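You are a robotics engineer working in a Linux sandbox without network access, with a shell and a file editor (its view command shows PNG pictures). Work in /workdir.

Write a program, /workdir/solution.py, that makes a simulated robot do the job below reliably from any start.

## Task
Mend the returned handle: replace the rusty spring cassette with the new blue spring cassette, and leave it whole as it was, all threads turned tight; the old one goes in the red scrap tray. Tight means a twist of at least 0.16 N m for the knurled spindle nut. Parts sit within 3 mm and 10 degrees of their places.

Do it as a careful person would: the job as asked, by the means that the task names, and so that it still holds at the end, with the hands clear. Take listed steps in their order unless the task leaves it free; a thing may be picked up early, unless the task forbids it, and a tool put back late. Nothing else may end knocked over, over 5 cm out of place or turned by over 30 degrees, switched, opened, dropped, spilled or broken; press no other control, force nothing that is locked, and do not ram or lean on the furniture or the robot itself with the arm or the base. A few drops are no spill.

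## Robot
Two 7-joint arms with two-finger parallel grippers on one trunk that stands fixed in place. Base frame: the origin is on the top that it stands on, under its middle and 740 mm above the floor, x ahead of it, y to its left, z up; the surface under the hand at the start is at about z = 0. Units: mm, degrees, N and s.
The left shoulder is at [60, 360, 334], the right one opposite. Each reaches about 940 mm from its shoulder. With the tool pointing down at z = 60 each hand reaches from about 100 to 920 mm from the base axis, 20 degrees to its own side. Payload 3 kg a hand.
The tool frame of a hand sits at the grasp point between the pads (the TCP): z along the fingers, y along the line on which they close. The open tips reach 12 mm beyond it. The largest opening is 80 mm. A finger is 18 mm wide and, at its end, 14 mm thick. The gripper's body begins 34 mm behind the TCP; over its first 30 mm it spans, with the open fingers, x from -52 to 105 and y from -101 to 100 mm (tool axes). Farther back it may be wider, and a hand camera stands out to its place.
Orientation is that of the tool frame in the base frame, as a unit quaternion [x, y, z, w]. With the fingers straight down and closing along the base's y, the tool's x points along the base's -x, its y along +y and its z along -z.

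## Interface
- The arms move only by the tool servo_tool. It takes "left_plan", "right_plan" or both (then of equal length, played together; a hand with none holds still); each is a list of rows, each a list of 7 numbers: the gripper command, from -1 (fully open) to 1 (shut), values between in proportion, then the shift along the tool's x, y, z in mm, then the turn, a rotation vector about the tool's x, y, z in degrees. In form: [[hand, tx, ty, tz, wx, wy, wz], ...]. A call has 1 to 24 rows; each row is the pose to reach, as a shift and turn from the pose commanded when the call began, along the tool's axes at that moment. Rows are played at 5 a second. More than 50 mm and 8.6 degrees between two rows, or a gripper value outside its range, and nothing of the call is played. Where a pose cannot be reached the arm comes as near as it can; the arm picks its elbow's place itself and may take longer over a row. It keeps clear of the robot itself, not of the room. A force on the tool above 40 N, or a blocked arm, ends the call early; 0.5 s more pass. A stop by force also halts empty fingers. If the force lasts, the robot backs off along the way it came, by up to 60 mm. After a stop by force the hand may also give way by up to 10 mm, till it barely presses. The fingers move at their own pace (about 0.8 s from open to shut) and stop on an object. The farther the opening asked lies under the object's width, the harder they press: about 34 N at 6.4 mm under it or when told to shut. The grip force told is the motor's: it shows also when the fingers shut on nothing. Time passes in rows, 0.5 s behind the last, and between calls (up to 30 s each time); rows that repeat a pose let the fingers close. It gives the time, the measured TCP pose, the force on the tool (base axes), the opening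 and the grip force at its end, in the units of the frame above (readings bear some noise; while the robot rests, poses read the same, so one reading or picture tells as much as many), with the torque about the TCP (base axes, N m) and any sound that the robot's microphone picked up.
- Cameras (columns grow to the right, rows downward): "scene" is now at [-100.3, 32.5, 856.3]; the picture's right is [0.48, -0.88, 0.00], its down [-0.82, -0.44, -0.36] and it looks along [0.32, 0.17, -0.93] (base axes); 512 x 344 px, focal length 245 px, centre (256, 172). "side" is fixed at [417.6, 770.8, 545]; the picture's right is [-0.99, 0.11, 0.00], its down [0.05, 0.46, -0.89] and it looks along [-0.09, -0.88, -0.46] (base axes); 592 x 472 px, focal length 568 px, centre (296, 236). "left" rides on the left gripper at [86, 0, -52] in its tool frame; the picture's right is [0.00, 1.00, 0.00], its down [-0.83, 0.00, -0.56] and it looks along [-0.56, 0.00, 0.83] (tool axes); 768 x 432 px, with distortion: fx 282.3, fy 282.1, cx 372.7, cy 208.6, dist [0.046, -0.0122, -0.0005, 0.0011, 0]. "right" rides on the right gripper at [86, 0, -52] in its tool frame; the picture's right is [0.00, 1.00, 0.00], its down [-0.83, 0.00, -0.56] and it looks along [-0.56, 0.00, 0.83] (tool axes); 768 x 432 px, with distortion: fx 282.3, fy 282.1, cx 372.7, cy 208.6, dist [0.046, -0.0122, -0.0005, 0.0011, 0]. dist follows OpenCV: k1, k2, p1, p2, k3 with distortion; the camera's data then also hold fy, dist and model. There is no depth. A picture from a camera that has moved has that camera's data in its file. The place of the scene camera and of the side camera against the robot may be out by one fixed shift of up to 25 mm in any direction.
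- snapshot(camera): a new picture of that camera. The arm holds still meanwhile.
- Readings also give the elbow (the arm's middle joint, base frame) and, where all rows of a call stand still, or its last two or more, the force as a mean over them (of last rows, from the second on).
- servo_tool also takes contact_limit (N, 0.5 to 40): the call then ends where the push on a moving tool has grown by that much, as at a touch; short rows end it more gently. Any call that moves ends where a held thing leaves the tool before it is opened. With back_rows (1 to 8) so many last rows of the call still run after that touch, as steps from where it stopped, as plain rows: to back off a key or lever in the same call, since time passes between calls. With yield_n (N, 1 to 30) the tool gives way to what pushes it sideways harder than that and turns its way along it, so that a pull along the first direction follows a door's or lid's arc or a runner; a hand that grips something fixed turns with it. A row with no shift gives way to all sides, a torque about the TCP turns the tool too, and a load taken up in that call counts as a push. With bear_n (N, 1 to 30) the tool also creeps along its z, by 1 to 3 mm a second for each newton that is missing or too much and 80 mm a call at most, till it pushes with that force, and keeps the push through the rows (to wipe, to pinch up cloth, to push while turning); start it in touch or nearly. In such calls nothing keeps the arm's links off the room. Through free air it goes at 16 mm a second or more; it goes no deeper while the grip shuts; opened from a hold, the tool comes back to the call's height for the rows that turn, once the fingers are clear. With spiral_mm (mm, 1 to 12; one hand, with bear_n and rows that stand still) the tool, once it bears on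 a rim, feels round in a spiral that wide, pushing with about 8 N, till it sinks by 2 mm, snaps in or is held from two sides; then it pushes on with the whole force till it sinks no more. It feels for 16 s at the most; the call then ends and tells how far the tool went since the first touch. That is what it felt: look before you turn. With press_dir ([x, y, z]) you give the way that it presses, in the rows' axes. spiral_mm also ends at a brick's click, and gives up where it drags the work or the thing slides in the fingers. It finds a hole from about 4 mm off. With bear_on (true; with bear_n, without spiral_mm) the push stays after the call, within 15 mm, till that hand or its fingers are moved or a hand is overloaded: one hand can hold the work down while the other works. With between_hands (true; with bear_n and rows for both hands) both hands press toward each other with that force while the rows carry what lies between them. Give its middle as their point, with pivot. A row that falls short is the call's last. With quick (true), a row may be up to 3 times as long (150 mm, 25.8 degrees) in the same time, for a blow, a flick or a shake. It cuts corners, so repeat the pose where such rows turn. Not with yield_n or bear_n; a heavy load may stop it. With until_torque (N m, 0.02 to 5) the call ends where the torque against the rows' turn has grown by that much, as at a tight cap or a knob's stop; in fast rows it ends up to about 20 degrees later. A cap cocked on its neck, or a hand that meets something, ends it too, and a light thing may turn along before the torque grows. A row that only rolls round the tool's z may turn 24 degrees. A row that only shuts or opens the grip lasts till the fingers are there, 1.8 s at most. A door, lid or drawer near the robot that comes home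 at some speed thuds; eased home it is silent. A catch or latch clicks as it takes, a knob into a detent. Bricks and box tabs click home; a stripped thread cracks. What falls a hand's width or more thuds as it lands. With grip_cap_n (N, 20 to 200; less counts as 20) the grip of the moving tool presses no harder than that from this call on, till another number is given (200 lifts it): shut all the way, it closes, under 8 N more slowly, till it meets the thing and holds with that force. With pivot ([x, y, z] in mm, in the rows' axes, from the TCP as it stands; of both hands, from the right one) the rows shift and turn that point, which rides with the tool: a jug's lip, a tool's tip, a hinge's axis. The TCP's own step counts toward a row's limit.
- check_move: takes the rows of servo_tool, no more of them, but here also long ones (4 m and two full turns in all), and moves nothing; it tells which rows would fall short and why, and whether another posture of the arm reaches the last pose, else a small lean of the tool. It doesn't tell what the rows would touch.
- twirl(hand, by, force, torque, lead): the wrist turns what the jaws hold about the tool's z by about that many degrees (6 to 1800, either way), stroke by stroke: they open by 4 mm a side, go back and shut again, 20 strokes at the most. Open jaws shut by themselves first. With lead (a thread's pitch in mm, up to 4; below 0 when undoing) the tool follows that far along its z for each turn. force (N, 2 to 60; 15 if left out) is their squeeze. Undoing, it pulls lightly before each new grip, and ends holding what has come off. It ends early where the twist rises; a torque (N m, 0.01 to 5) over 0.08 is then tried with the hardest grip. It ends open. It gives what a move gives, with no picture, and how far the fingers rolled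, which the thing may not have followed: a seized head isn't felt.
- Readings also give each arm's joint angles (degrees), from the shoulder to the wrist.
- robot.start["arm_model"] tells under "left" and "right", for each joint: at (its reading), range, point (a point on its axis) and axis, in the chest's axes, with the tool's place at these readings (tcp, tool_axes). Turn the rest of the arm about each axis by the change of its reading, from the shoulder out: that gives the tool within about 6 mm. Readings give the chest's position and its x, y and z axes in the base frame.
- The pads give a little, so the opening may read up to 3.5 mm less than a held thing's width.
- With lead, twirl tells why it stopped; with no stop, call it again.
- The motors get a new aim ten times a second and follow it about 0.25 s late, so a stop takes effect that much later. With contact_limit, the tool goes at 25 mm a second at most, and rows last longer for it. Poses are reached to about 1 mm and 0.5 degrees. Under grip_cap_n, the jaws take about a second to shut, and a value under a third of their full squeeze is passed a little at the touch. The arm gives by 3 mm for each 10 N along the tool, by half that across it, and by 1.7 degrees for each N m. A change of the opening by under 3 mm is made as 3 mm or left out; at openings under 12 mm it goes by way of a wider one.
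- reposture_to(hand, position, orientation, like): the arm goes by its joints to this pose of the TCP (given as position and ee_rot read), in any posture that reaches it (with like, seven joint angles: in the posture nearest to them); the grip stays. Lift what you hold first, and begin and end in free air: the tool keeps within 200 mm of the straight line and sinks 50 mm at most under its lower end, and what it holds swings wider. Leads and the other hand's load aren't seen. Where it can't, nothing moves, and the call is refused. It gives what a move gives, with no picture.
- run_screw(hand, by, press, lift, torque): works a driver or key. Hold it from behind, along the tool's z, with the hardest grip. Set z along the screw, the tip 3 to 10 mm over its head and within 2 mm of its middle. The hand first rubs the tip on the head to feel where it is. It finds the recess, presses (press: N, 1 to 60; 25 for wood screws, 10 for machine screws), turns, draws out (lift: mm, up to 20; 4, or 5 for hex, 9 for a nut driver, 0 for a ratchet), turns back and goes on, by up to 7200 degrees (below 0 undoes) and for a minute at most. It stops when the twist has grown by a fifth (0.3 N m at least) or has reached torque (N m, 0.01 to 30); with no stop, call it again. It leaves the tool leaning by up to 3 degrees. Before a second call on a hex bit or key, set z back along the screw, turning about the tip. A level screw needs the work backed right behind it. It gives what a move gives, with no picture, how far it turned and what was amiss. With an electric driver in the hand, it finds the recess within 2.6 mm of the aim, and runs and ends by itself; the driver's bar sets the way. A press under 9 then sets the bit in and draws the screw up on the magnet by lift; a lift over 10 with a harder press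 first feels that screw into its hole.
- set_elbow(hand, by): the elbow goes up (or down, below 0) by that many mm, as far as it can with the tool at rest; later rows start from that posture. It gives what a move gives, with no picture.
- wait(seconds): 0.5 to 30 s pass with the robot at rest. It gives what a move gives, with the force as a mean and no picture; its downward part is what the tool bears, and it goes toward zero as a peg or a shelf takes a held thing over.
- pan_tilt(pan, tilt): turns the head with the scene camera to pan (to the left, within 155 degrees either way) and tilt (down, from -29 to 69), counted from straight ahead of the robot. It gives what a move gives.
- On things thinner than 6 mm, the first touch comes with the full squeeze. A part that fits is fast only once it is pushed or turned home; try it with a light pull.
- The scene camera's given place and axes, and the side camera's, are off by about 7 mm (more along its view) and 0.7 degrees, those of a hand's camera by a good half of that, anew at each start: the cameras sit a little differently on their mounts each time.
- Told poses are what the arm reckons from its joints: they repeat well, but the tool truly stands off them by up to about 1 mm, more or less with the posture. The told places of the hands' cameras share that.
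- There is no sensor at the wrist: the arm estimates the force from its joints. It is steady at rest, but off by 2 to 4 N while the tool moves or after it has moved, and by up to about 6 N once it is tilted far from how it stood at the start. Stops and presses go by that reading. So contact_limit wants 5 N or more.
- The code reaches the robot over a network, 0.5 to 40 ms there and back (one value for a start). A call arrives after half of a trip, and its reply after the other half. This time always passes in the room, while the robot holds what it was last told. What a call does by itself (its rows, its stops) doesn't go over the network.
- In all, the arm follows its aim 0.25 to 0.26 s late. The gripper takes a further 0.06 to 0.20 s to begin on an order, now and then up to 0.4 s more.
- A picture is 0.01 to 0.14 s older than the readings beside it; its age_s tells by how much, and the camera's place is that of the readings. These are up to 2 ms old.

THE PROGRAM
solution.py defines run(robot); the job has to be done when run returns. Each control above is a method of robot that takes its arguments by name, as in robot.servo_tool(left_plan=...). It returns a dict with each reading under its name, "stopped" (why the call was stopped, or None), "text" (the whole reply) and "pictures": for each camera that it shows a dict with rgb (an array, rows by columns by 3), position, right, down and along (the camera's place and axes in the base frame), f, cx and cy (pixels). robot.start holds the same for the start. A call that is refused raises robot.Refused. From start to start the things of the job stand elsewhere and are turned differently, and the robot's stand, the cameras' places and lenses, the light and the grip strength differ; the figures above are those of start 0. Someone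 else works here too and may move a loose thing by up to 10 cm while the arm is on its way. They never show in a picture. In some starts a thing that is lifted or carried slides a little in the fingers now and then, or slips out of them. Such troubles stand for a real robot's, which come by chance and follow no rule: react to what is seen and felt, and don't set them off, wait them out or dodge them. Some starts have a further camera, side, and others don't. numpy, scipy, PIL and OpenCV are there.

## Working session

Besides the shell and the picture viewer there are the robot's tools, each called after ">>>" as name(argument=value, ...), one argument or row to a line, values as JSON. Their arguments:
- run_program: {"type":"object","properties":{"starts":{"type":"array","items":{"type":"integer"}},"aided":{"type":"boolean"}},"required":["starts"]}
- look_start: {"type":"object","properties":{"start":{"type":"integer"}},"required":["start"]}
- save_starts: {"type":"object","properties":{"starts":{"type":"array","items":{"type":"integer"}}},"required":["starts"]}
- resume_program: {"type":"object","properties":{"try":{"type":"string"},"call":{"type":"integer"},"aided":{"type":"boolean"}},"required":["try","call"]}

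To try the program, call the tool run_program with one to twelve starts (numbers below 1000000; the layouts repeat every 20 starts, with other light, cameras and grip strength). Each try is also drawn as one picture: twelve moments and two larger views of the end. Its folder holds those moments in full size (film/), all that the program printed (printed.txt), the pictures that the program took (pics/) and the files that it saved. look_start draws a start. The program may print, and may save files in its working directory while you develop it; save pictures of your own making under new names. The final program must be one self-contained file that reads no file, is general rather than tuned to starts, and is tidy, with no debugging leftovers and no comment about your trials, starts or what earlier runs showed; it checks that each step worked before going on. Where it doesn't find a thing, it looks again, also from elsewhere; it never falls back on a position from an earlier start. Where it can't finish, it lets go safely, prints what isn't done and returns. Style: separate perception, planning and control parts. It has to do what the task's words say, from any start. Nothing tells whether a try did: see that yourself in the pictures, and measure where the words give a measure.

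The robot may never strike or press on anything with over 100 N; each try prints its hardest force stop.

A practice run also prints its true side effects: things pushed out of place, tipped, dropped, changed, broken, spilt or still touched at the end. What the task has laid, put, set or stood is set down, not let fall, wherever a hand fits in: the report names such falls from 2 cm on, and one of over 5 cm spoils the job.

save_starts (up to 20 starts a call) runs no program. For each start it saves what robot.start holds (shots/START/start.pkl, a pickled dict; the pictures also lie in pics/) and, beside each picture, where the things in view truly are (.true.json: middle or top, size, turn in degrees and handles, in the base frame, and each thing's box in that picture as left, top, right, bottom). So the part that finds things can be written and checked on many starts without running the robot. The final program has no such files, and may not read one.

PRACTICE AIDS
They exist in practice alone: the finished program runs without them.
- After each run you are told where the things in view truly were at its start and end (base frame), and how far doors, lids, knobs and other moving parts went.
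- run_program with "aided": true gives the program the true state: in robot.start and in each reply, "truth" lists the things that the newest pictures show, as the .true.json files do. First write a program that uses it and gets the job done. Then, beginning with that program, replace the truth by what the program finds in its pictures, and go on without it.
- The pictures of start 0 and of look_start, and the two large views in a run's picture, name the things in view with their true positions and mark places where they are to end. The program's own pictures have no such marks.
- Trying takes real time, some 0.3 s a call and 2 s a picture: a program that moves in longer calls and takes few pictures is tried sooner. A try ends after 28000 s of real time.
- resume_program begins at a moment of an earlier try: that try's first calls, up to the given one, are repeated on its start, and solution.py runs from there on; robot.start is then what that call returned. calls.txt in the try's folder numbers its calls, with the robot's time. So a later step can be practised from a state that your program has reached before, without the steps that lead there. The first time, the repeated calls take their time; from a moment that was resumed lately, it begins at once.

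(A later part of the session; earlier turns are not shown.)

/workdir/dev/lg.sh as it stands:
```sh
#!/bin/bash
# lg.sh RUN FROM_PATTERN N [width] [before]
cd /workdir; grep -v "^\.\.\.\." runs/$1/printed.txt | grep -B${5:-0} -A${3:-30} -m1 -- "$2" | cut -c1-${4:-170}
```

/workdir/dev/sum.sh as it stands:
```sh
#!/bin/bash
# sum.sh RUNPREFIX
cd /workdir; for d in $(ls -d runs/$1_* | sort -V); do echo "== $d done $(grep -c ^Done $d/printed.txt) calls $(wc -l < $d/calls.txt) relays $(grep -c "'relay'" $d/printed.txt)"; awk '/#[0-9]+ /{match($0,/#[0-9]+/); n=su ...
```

>>> run_program(
  starts=[0,5,6,9,10,12,15,17,18,14],
  aided=true,
)

```text
start 0: the program ran to its end; ended at 791 s after 272 calls; force stops 0; side effects: none; picture: runs/024_start0/film.png
truly, at the start (base frame, mm): blue spring cassette middle [23.0, -157.0, 7.0], turned 40.0 degrees; dust cup middle [200.0, -70.0, 100.0], turned -90.0 degrees; red scrap tray top [190.0, 210.0, 4.0], turned -90.0 degrees; foam block middle [770.0, 290.0, 130.0]; returns carton middle [520.0, 360.0, 65.0], turned -88.0 degrees; foam block middle [870.0, 290.0, 130.0]; handle leaflet middle [484.0, -49.0, 133.0], turned -87.0 degrees; test bin middle [520.0, -550.0, 38.0], turned -93.0 degrees; open lock box middle [900.0, -30.0, 155.0], turned 90.0 degrees; foam block middle [970.0, 290.0, 130.0]
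truly, at the end (base frame, mm): blue spring cassette middle [200.0, -73.0, 87.0], turned -90.0 degrees; dust cup middle [200.0, -70.0, 100.0], turned -75.0 degrees; rusty spring cassette middle [195.0, 203.0, 11.0], turned 0.0 degrees; red scrap tray top [190.0, 210.0, 4.0], turned -90.0 degrees
70.3 182.5 y15.4 t0.5) f[-1,-2,2] op76.0/0  
   #263 look left 
  spindle dust cup (199.9 -70.0 80.0 y-0.1 t0.0) dz 0.0 share 0.65 TRUE [200.0, -70.0, 100.0] y-75.0 t0
Done: press on the dust cup
   #264 779s l servo1  (200.2 -70.5 182.5 y15.4 t0.5) f[-1,-1,2] op76.0/0  
   #265 781s l repos  (199.7 -70.7 260.3 y15.4 t0.4) q[67,-11,5,142,1,49,87] f[-2,-2,2] op76.0/0  dq 1
   #266 782s l repos  (434.7 133.9 305.3 y26.8 t0.6) q[29,-17,2,141,0,56,58] f[-1,-4,1] op76.0/0  dq 1
   #267 784s l repos  (470.4 428.0 348.1 y38.4 t0.4) q[-11,-24,1,140,0,63,29] f[1,-3,2] op76.0/0  dq 0
   #268 786s l repos  (310.5 659.2 388.2 y49.8 t0.1) q[-50,-30,0,140,0,70,0] f[2,-1,2] op76.0/0  dq 0
   #269 788s l repos  (349.3 697.6 389.8 y48.0 t11.6) q[-21,-23,-30,132,0,68,0] f[-1,-4,1] op76.0/0  dq 1
   #270 789s l repos  (383.1 742.6 362.5 y48.2 t14.5) q[8,-16,-59,123,1,67,-1] f[-1,-4,1] op76.0/0  dq 2
   #271 791s l repos  (412.6 786.6 355.2 y50.2 t10.2) q[41,-10,-91,115,0,65,0] f[-1,-3,0] op76.0/0  dq 1
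............................................................................................................................................................................................................................................................................................................................................................................................................................................................................................................................................................................................................................................................................................................................................................................................................................................................................................................................................................................................................................................................................................................................................................................................................................................................................................................................................................................................................................................................................................................................................................

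start 5: the program ran to its end; ended at 108 s after 58 calls; force stops 0; side effects: none; picture: runs/024_start5/film.png
truly, at the start (base frame, mm): blue spring cassette middle [192.0, -250.0, 7.0], turned -164.0 degrees; dust cup middle [250.0, 80.0, 100.0], turned -90.0 degrees; red scrap tray top [240.0, 360.0, 4.0], turned -90.0 degrees; returns carton middle [570.0, 510.0, 65.0], turned -88.0 degrees; handle leaflet middle [460.0, 124.0, 133.0], turned -90.0 degrees; foam block middle [820.0, 440.0, 130.0]; red scrap tray middle [240.0, 360.0, 13.0], turned -90.0 degrees
truly, at the end (base frame, mm): blue spring cassette middle [192.0, -250.0, 7.0], turned -164.0 degrees; knurled spindle nut middle [250.0, 80.0, 108.0], turned -90.0 degrees; dust cup middle [172.0, 217.0, 25.0], turned -64.0 degrees; rusty spring cassette middle [250.0, 77.0, 87.0], turned -90.0 degrees; red scrap tray top [240.0, 360.0, 4.0], turned -90.0 degrees; returns carton middle [570.0, 510.0, 65.0], turned -88.0 degrees
crap tray; fit the blue cassette; fit the stop cam; fit the nut and turn it tight; press on the dust cup.
   #50 94s r servo1  (332.3 170.1 339.5 y-0.2 t33.8) f[-2,-1,0] op75.7/0  
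   #51 96s r repos  (312.2 66.8 383.3 y1.1 t15.9) q[50,-5,5,116,13,80,50] f[0,-1,1] op75.7/0  dq 2
   #52 98s r repos  (285.2 -41.8 387.6 y4.5 t0.3) q[52,-30,2,140,1,70,49] f[0,-1,0] op75.7/0  dq 2
   #53 99s r repos  (427.4 -228.2 388.2 y-13.6 t0.3) q[20,-30,0,140,0,70,34] f[0,0,2] op75.7/0  dq 0
   #54 101s r repos  (436.9 -462.1 387.7 y-31.7 t0.2) q[-15,-30,0,140,0,70,17] f[1,1,0] op75.7/0  dq 0
   #55 103s r repos  (310.6 -659.6 388.1 y-50.1 t0.1) q[-50,-30,0,140,0,70,0] f[2,1,0] op75.7/0  dq 0
   #56 104s r repos  (349.3 -698.1 389.5 y-48.0 t11.6) q[-20,-23,-30,132,0,68,0] f[0,1,0] op75.7/0  dq 0
   #57 106s r repos  (383.6 -742.5 362.3 y-48.3 t14.5) q[8,-16,-59,123,1,66,-1] f[-1,0,0] op75.7/0  dq 2
   #58 108s r repos  (412.7 -786.5 355.2 y-49.7 t10.0) q[40,-10,-90,115,0,65,0] f[0,1,0] op75.7/0  dq 0
............................................................................................................................................................................................................................................................................................................................................................................................................................................................................................................................................................................................................................................................................................................................................................................................................................................................................................................................................................................................................................................................................................................................................................................................................................................................................................................................................................................................................................................................................................................................................................

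start 6: the program ran to its end; ended at 665 s after 184 calls; force stops 0; side effects: none; picture: runs/024_start6/film.png
truly, at the start (base frame, mm): blue spring cassette middle [212.0, 18.0, 7.0], turned -126.0 degrees; dust cup middle [300.0, -20.0, 100.0], turned -90.0 degrees; red scrap tray top [290.0, 260.0, 4.0], turned -90.0 degrees; handle leaflet middle [503.0, 8.0, 133.0], turned -81.0 degrees; returns carton middle [620.0, 410.0, 65.0], turned -88.0 degrees; red scrap tray middle [290.0, 260.0, 13.0], turned -90.0 degrees; open lock box middle [1000.0, 20.0, 155.0], turned 90.0 degrees
truly, at the end (base frame, mm): blue spring cassette middle [300.0, -23.0, 87.0], turned -90.0 degrees; dust cup middle [300.0, -20.0, 100.0], turned -106.0 degrees; rusty spring cassette middle [306.0, 252.0, 11.0], turned -1.0 degrees; red scrap tray top [290.0, 260.0, 4.0], turned -90.0 degrees; test bin middle [620.0, -500.0, 38.0], turned -93.0 degrees
/38 row24 TOUCH 
   #175 653s l servo10 bear_n=30 (299.8 -19.9 107.4 y165.1 t0.2) f[-5,14,32] op55.9/38 heard: snap 
   #176 654s l servo1  (299.8 -19.8 107.3 y165.1 t0.2) f[-1,-1,0] op76.0/0  
   #177 656s l servo4  (298.8 -20.6 171.3 y165.1 t0.2) f[-2,0,0] op76.0/0  
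   #178 656s l servo1  (299.9 -20.1 182.7 y164.9 t0.4) f[-2,-1,0] op76.0/0  
   #179 look left 
  spindle dust cup (299.7 -20.3 80.0 y0.0 t0.0) dz 0.0 share 0.64 TRUE [300.0, -20.0, 100.0] y-106.0 t0
Done: press on the dust cup
   #180 657s l servo1  (299.8 -20.1 182.4 y165.1 t0.4) f[-2,-1,0] op76.0/0  
   #181 659s l repos  (298.9 -21.4 329.9 y165.1 t0.4) q[54,-17,3,137,1,59,-138] f[-2,-1,0] op76.0/0  dq 0
   #182 661s l repos  (507.8 175.5 356.4 y-114.1 t7.7) q[48,-14,-27,130,1,61,-92] f[-1,0,-1] op76.0/0  dq 1
   #183 662s l repos  (563.5 485.0 356.9 y-31.8 t10.7) q[42,-12,-56,123,1,63,-47] f[-2,-1,0] op76.0/0  dq 3
   #184 665s l repos  (412.8 786.0 354.9 y49.9 t9.9) q[39,-10,-89,115,0,65,0] f[0,1,0] op76.0/0  dq 1
............................................................................................................................................................................................................................................................................................................................................................................................................................................................................................................................................................................................................................................................................................................................................................................................................................................................................................................................................................................................................................................................................................................................................................................................................................................................................................................................................................................................................................................................................................................................................................

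start 9: the program ran to its end; ended at 630 s after 180 calls; force stops 0; side effects: none; picture: runs/024_start9/film.png
truly, at the start (base frame, mm): blue spring cassette middle [162.0, -210.0, 7.0], turned 79.0 degrees; dust cup middle [300.0, -20.0, 100.0], turned -90.0 degrees; red scrap tray top [290.0, 260.0, 4.0], turned -90.0 degrees; handle leaflet middle [568.0, -97.0, 133.0], turned -101.0 degrees; test bin middle [620.0, -500.0, 38.0], turned -93.0 degrees; returns carton middle [620.0, 410.0, 65.0], turned -88.0 degrees
truly, at the end (base frame, mm): blue spring cassette middle [300.0, -23.0, 87.0], turned -90.0 degrees; dust cup middle [300.0, -20.0, 100.0], turned -60.0 degrees; rusty spring cassette middle [304.0, 254.0, 11.0], turned 0.0 degrees; red scrap tray top [290.0, 260.0, 4.0], turned -90.0 degrees
115,0,39,94] f[-3,-1,0] op56.0/40  dq 0
   #171 614s l repos  (299.6 -20.0 152.7 y29.9 t0.2) q[60,2,-2,147,0,31,88] f[1,-1,-1] op56.0/40  dq 2
   #172 620s l servo24 contac=8 (300.0 -20.2 108.8 y29.9 t0.2) f[0,0,0] op56.0/40 row24 TOUCH 
   #173 622s l servo10 bear_n=30 (299.7 -20.3 107.4 y29.9 t0.2) f[-8,10,31] op56.0/40 heard: snap 
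   #174 624s l servo1  (299.7 -20.2 107.4 y29.9 t0.2) f[0,0,-1] op75.9/0  
   #175 625s l servo4  (299.4 -19.8 171.0 y29.9 t0.3) f[-1,0,-2] op75.9/0  
   #176 626s l servo1  (299.3 -20.9 182.5 y29.9 t0.3) f[-1,0,-1] op75.9/0  
   #177 look left 
  spindle dust cup (299.9 -20.1 80.0 y0.1 t0.0) dz 0.0 share 0.78 TRUE [300.0, -20.0, 100.0] y-60.0 t0
Done: press on the dust cup
   #178 626s l servo1  (299.3 -20.9 182.5 y29.9 t0.3) f[-1,0,-1] op75.9/0  
   #179 628s l repos  (574.9 321.3 292.5 y39.6 t5.4) q[45,-6,-42,131,1,51,43] f[0,0,-2] op75.9/0  dq 4
   #180 630s l repos  (412.5 786.4 355.3 y49.8 t10.1) q[40,-11,-90,115,-1,65,0] f[-2,0,-2] op75.9/0  dq 1
............................................................................................................................................................................................................................................................................................................................................................................................................................................................................................................................................................................................................................................................................................................................................................................................................................................................................................................................................................................................................................................................................................................................................................................................................................................................................................................................................................................................................................................................................................................................................................

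start 10: the program ran to its end; ended at 816 s after 287 calls; force stops 0; side effects: none; picture: runs/024_start10/film.png
truly, at the start (base frame, mm): blue spring cassette middle [334.0, -247.0, 7.0], turned 85.0 degrees; dust cup middle [200.0, -20.0, 100.0], turned -90.0 degrees; red scrap tray top [190.0, 260.0, 4.0], turned -90.0 degrees; foam block middle [770.0, 340.0, 130.0]; returns carton middle [520.0, 410.0, 65.0], turned -88.0 degrees; handle leaflet middle [511.0, -78.0, 133.0], turned -90.0 degrees; foam block middle [870.0, 340.0, 130.0]; test bin middle [520.0, -500.0, 38.0], turned -93.0 degrees; open lock box middle [900.0, 20.0, 155.0], turned 90.0 degrees
truly, at the end (base frame, mm): blue spring cassette middle [200.0, -23.0, 87.0], turned -90.0 degrees; dust cup middle [200.0, -20.0, 100.0], turned -165.0 degrees; rusty spring cassette middle [190.0, 258.0, 11.0], turned -59.0 degrees; red scrap tray top [190.0, 260.0, 4.0], turned -90.0 degrees
804s l servo4  (199.5 -20.4 172.6 y-75.0 t0.3) f[1,-1,0] op76.0/0  
   #279 805s l servo1  (200.4 -20.1 183.0 y-75.0 t0.2) f[0,-1,1] op76.0/0  
   #280 look left 
  spindle dust cup (199.8 -20.9 80.0 y-0.1 t0.0) dz 0.0 share 0.74 TRUE [200.0, -20.0, 100.0] y-165.0 t0
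Done: press on the dust cup
   #281 806s l servo1  (200.4 -20.2 183.4 y-75.0 t0.1) f[-1,-1,1] op76.0/0  
   #282 808s l repos  (420.0 153.9 249.5 y-33.2 t0.1) q[26,-16,4,150,1,47,-4] f[-1,-2,1] op76.0/0  dq 0
   #283 810s l repos  (463.8 431.3 317.6 y8.3 t0.3) q[-12,-23,2,145,1,58,-2] f[-1,-1,0] op76.0/0  dq 0
   #284 812s l repos  (310.8 659.3 388.2 y50.1 t0.3) q[-50,-30,0,140,0,70,0] f[2,-1,1] op76.0/0  dq 0
   #285 813s l repos  (349.5 697.3 389.9 y48.0 t11.6) q[-20,-23,-30,132,0,68,0] f[-1,-3,2] op76.0/0  dq 0
   #286 815s l repos  (383.5 741.6 361.7 y48.4 t14.6) q[9,-16,-59,123,1,67,-1] f[-2,-1,-1] op76.0/0  dq 1
   #287 816s l repos  (413.1 786.1 354.9 y50.2 t10.2) q[40,-10,-90,115,0,65,0] f[-1,-2,2] op76.0/0  dq 0
............................................................................................................................................................................................................................................................................................................................................................................................................................................................................................................................................................................................................................................................................................................................................................................................................................................................................................................................................................................................................................................................................................................................................................................................................................................................................................................................................................................................................................................................................................................................................................

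start 12: the program ran to its end; ended at 632 s after 166 calls; force stops 0; side effects: none; picture: runs/024_start12/film.png
truly, at the start (base frame, mm): blue spring cassette middle [396.0, 30.0, 7.0], turned 148.0 degrees; dust cup middle [300.0, -20.0, 100.0], turned -90.0 degrees; red scrap tray top [290.0, 260.0, 4.0], turned -90.0 degrees; handle leaflet middle [576.0, -1.0, 133.0], turned -80.0 degrees; returns carton middle [620.0, 410.0, 65.0], turned -88.0 degrees; foam block middle [870.0, 340.0, 130.0]; test bin middle [620.0, -500.0, 38.0], turned -93.0 degrees
truly, at the end (base frame, mm): blue spring cassette middle [300.0, -23.0, 87.0], turned -89.0 degrees; dust cup middle [300.0, -20.0, 100.0], turned -60.0 degrees; rusty spring cassette middle [306.0, 264.0, 11.0], turned 1.0 degrees; red scrap tray top [290.0, 260.0, 4.0], turned -90.0 degrees
,-1,-2] op56.0/38  dq 7
   #157 619s l servo23 contac=8 (300.6 -20.3 109.9 y-150.2 t0.1) f[1,-1,1] op56.0/37 row23 TOUCH 
   #158 622s l servo10 bear_n=30 (301.1 -19.7 108.0 y-150.2 t0.3) f[0,8,26] op56.0/38 heard: snap 
   #159 623s l servo1  (301.1 -19.6 107.9 y-150.1 t0.3) f[1,-2,0] op76.0/0  
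   #160 624s l servo3  (299.8 -20.3 172.6 y-150.2 t0.2) f[0,-2,1] op76.0/0  
   #161 625s l servo1  (301.5 -18.6 181.9 y-150.2 t0.4) f[0,-3,0] op76.0/0  
   #162 look left 
  spindle dust cup (300.0 -20.2 80.0 y0.1 t0.0) dz 0.0 share 0.80 TRUE [300.0, -20.0, 100.0] y-60.0 t0
Done: press on the dust cup
   #163 626s l servo1  (301.5 -18.8 181.8 y-150.2 t0.4) f[0,-3,0] op76.0/0  
   #164 627s l repos  (301.7 -18.6 260.2 y-150.2 t0.3) q[62,-12,-5,143,-1,48,-92] f[1,-1,-1] op76.0/0  dq 1
   #165 630s l repos  (565.0 321.6 321.7 y-50.3 t7.5) q[52,-11,-48,129,-1,57,-46] f[1,-2,0] op76.0/0  dq 1
   #166 632s l repos  (413.0 786.1 355.5 y50.2 t10.0) q[39,-10,-89,115,0,65,0] f[0,-1,-1] op76.0/0  dq 1
............................................................................................................................................................................................................................................................................................................................................................................................................................................................................................................................................................................................................................................................................................................................................................................................................................................................................................................................................................................................................................................................................................................................................................................................................................................................................................................................................................................................................................................................................................................................................................

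start 15: the program ran to its end; ended at 798 s after 255 calls; force stops 0; side effects: none; picture: runs/024_start15/film.png
truly, at the start (base frame, mm): blue spring cassette middle [37.0, -111.0, 7.0], turned -15.0 degrees; dust cup middle [250.0, 30.0, 100.0], turned -90.0 degrees; red scrap tray top [240.0, 310.0, 4.0], turned -90.0 degrees; returns carton middle [570.0, 460.0, 65.0], turned -88.0 degrees; handle leaflet middle [457.0, -33.0, 133.0], turned -101.0 degrees; red scrap tray middle [240.0, 310.0, 13.0], turned -90.0 degrees; foam block middle [820.0, 390.0, 130.0]
truly, at the end (base frame, mm): blue spring cassette middle [250.0, 28.0, 87.0], turned -89.0 degrees; dust cup middle [250.0, 30.0, 100.0], turned -15.0 degrees; rusty spring cassette middle [241.0, 311.0, 11.0], turned -28.0 degrees; red scrap tray top [240.0, 310.0, 4.0], turned -90.0 degrees; returns carton middle [570.0, 460.0, 65.0], turned -88.0 degrees
p55.4/38 row24 TOUCH 
   #246 786s r servo10 bear_n=30 (249.7 30.9 107.9 y90.5 t0.1) f[-9,-14,31] op55.4/38 heard: snap 
   #247 788s r servo1  (249.7 30.7 107.8 y90.5 t0.1) f[-2,-2,-2] op75.5/0  
   #248 789s r servo4  (249.6 30.4 170.5 y90.5 t0.2) f[-1,-2,-2] op75.5/0  
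   #249 790s r servo1  (249.5 30.5 182.9 y90.5 t0.2) f[0,-2,-3] op75.5/0  
   #250 look right 
  spindle dust cup (249.7 30.1 80.0 y0.5 t0.0) dz 0.0 share 0.68 TRUE [250.0, 30.0, 100.0] y-15.0 t0
Done: press on the dust cup
   #251 791s r servo1  (249.5 30.4 182.7 y90.5 t0.1) f[0,-2,-3] op75.5/0  
   #252 792s r repos  (230.8 -9.1 388.9 y90.5 t0.2) q[63,-30,1,140,0,70,-27] f[0,-2,-2] op75.5/0  dq 1
   #253 794s r repos  (457.4 -160.6 389.8 y45.0 t11.4) q[54,-23,-28,132,1,69,-18] f[-2,0,-2] op75.5/0  dq 2
   #254 796s r repos  (550.1 -460.9 362.1 y-1.8 t14.5) q[45,-15,-58,123,2,67,-10] f[-1,-2,-2] op75.5/0  dq 3
   #255 798s r repos  (412.2 -786.1 355.7 y-50.2 t10.2) q[40,-10,-90,115,0,65,0] f[0,-1,-3] op75.5/0  dq 0
............................................................................................................................................................................................................................................................................................................................................................................................................................................................................................................................................................................................................................................................................................................................................................................................................................................................................................................................................................................................................................................................................................................................................................................................................................................................................................................................................................................................................................................................................................................................................................

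start 17: the program ran to its end; ended at 708 s after 190 calls; force stops 0; side effects: none; picture: runs/024_start17/film.png
truly, at the start (base frame, mm): blue spring cassette middle [115.0, 28.0, 7.0], turned 88.0 degrees; dust cup middle [250.0, -20.0, 100.0], turned -90.0 degrees; red scrap tray top [240.0, 260.0, 4.0], turned -90.0 degrees; handle leaflet middle [499.0, -11.0, 133.0], turned -90.0 degrees; returns carton middle [570.0, 410.0, 65.0], turned -88.0 degrees; foam block middle [820.0, 340.0, 130.0]
truly, at the end (base frame, mm): blue spring cassette middle [250.0, -22.0, 87.0], turned -89.0 degrees; dust cup middle [250.0, -20.0, 100.0], turned 150.0 degrees; rusty spring cassette middle [255.0, 257.0, 11.0], turned 0.0 degrees; red scrap tray top [240.0, 260.0, 4.0], turned -90.0 degrees; test bin middle [570.0, -500.0, 38.0], turned -93.0 degrees
row24 TOUCH 
   #181 696s l servo10 bear_n=30 (249.8 -20.4 107.1 y-105.1 t0.4) f[-3,10,29] op55.4/40 heard: snap 
   #182 698s l servo1  (250.5 -19.1 106.8 y-104.5 t0.4) f[-2,0,0] op76.6/0  
   #183 699s l servo3  (249.7 -19.3 171.5 y-104.5 t0.4) f[-2,0,0] op76.6/0  
   #184 700s l servo1  (250.1 -21.1 181.6 y-105.4 t0.4) f[-1,0,0] op76.6/0  
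   #185 look left 
  spindle dust cup (249.7 -20.1 80.0 y0.3 t0.0) dz 0.0 share 0.72 TRUE [250.0, -20.0, 100.0] y150.0 t0
Done: press on the dust cup
   #186 701s l servo1  (250.1 -21.1 181.7 y-105.6 t0.4) f[-2,-1,0] op76.6/0  
   #187 703s l repos  (235.4 11.2 388.6 y-105.7 t0.3) q[64,-30,-1,140,0,70,-42] f[0,0,-1] op76.6/0  dq 1
   #188 704s l repos  (459.1 164.8 389.7 y-55.3 t11.8) q[53,-23,-28,132,1,69,-30] f[-1,-2,1] op76.6/0  dq 2
   #189 706s l repos  (549.5 464.3 362.1 y-3.1 t14.7) q[45,-15,-58,123,2,67,-16] f[-2,-1,-1] op76.6/0  dq 2
   #190 708s l repos  (413.7 785.1 355.0 y50.0 t10.1) q[39,-10,-89,115,0,65,0] f[0,-1,-2] op76.6/0  dq 1
............................................................................................................................................................................................................................................................................................................................................................................................................................................................................................................................................................................................................................................................................................................................................................................................................................................................................................................................................................................................................................................................................................................................................................................................................................................................................................................................................................................................................................................................................................................................................................

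start 18: the program ran to its end; ended at 678 s after 192 calls; force stops 0; side effects: none; picture: runs/024_start18/film.png
truly, at the start (base frame, mm): blue spring cassette middle [359.0, -122.0, 7.0], turned -111.0 degrees; dust cup middle [250.0, -170.0, 100.0], turned -90.0 degrees; red scrap tray top [240.0, 110.0, 4.0], turned -90.0 degrees; foam block middle [820.0, 190.0, 130.0]; returns carton middle [570.0, 260.0, 65.0], turned -88.0 degrees; handle leaflet middle [531.0, -184.0, 133.0], turned -96.0 degrees; foam block middle [920.0, 190.0, 130.0]; test bin middle [570.0, -650.0, 38.0], turned -93.0 degrees; open lock box middle [950.0, -130.0, 155.0], turned 90.0 degrees
truly, at the end (base frame, mm): blue spring cassette middle [250.0, -173.0, 87.0], turned -91.0 degrees; dust cup middle [250.0, -170.0, 100.0], turned -120.0 degrees; rusty spring cassette middle [261.0, 114.0, 11.0], turned -1.0 degrees; red scrap tray top [240.0, 110.0, 4.0], turned -90.0 degrees; test bin middle [570.0, -650.0, 38.0], turned -93.0 degrees
 183.4 y149.9 t0.1) f[0,1,1] op76.0/0  
   #184 look left 
  spindle dust cup (250.8 -170.1 80.0 y-0.3 t0.0) dz 0.0 share 0.54 TRUE [250.0, -170.0, 100.0] y-120.0 t0
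Done: press on the dust cup
   #185 665s l servo1  (250.5 -170.7 183.4 y149.9 t0.2) f[0,1,2] op76.0/0  
   #186 668s l repos  (191.8 -7.3 388.0 y151.0 t0.1) q[69,-30,1,140,1,70,-139] f[0,-1,1] op76.0/0  dq 1
   #187 670s l repos  (397.5 164.3 388.1 y-122.8 t0.1) q[31,-30,0,140,0,70,-92] f[-3,-1,3] op76.0/0  dq 0
   #188 671s l repos  (444.2 427.6 388.3 y-36.4 t0.2) q[-9,-30,-1,140,0,70,-46] f[2,0,1] op76.0/0  dq 1
   #189 673s l repos  (310.4 660.0 387.6 y50.1 t0.3) q[-50,-30,0,140,0,70,0] f[-1,0,2] op76.0/0  dq 0
   #190 675s l repos  (349.0 697.8 389.3 y48.2 t11.2) q[-21,-23,-29,132,0,68,0] f[1,0,2] op76.0/0  dq 1
   #191 676s l repos  (383.3 742.7 362.5 y48.4 t14.7) q[8,-16,-59,123,1,67,-1] f[-1,-3,1] op76.0/0  dq 2
   #192 678s l repos  (412.7 786.3 355.0 y49.9 t10.0) q[40,-10,-90,115,0,65,0] f[-1,0,2] op76.0/0  dq 0
............................................................................................................................................................................................................................................................................................................................................................................................................................................................................................................................................................................................................................................................................................................................................................................................................................................................................................................................................................................................................................................................................................................................................................................................................................................................................................................................................................................................................................................................................................................................................................

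start 14: the program ran to its end; ended at 729 s after 239 calls; force stops 0; side effects: none; picture: runs/024_start14/film.png
truly, at the start (base frame, mm): blue spring cassette middle [250.0, -181.0, 7.0], turned -146.0 degrees; dust cup middle [250.0, 30.0, 100.0], turned -90.0 degrees; red scrap tray top [240.0, 310.0, 4.0], turned -90.0 degrees; returns carton middle [570.0, 460.0, 65.0], turned -88.0 degrees; handle leaflet middle [553.0, -47.0, 133.0], turned -93.0 degrees; foam block middle [820.0, 390.0, 130.0]; red scrap tray middle [240.0, 310.0, 13.0], turned -90.0 degrees; foam block middle [920.0, 390.0, 130.0]
truly, at the end (base frame, mm): blue spring cassette middle [250.0, 27.0, 87.0], turned -90.0 degrees; dust cup middle [250.0, 30.0, 100.0], turned -105.0 degrees; rusty spring cassette middle [230.0, 315.0, 11.0], turned -29.0 degrees; red scrap tray top [240.0, 310.0, 4.0], turned -90.0 degrees
 716s r servo4  (251.0 30.5 170.9 y-14.7 t0.4) f[-1,1,0] op76.0/0  
   #231 717s r servo1  (250.8 30.6 183.2 y-14.7 t0.4) f[0,2,0] op76.0/0  
   #232 look right 
  spindle dust cup (250.4 30.3 80.0 y0.4 t0.0) dz 0.0 share 0.94 TRUE [250.0, 30.0, 100.0] y-105.0 t0
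Done: press on the dust cup
   #233 718s r servo1  (250.9 30.8 183.4 y-14.7 t0.4) f[0,2,0] op76.0/0  
   #234 720s r repos  (449.9 -169.3 252.0 y-26.3 t0.1) q[28,-13,-2,146,0,47,53] f[1,2,-3] op76.0/0  dq 1
   #235 722s r repos  (470.5 -447.1 320.7 y-37.9 t0.2) q[-11,-21,-1,143,0,59,26] f[1,2,-1] op76.0/0  dq 0
   #236 724s r repos  (310.9 -659.5 388.7 y-49.7 t0.1) q[-50,-30,0,140,0,70,0] f[-1,2,-1] op76.0/0  dq 0
   #237 725s r repos  (349.9 -697.1 389.6 y-48.0 t11.8) q[-20,-23,-30,132,0,68,0] f[0,1,0] op76.0/0  dq 0
   #238 727s r repos  (384.2 -742.2 362.3 y-48.5 t14.5) q[8,-16,-59,123,1,67,-1] f[0,4,0] op76.0/0  dq 2
   #239 728s r repos  (412.7 -786.0 355.5 y-50.1 t10.1) q[40,-10,-90,115,0,65,0] f[-1,1,0] op76.0/0  dq 0
............................................................................................................................................................................................................................................................................................................................................................................................................................................................................................................................................................................................................................................................................................................................................................................................................................................................................................................................................................................................................................................................................................................................................................................................................................................................................................................................................................................................................................................................................................................................................................
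```

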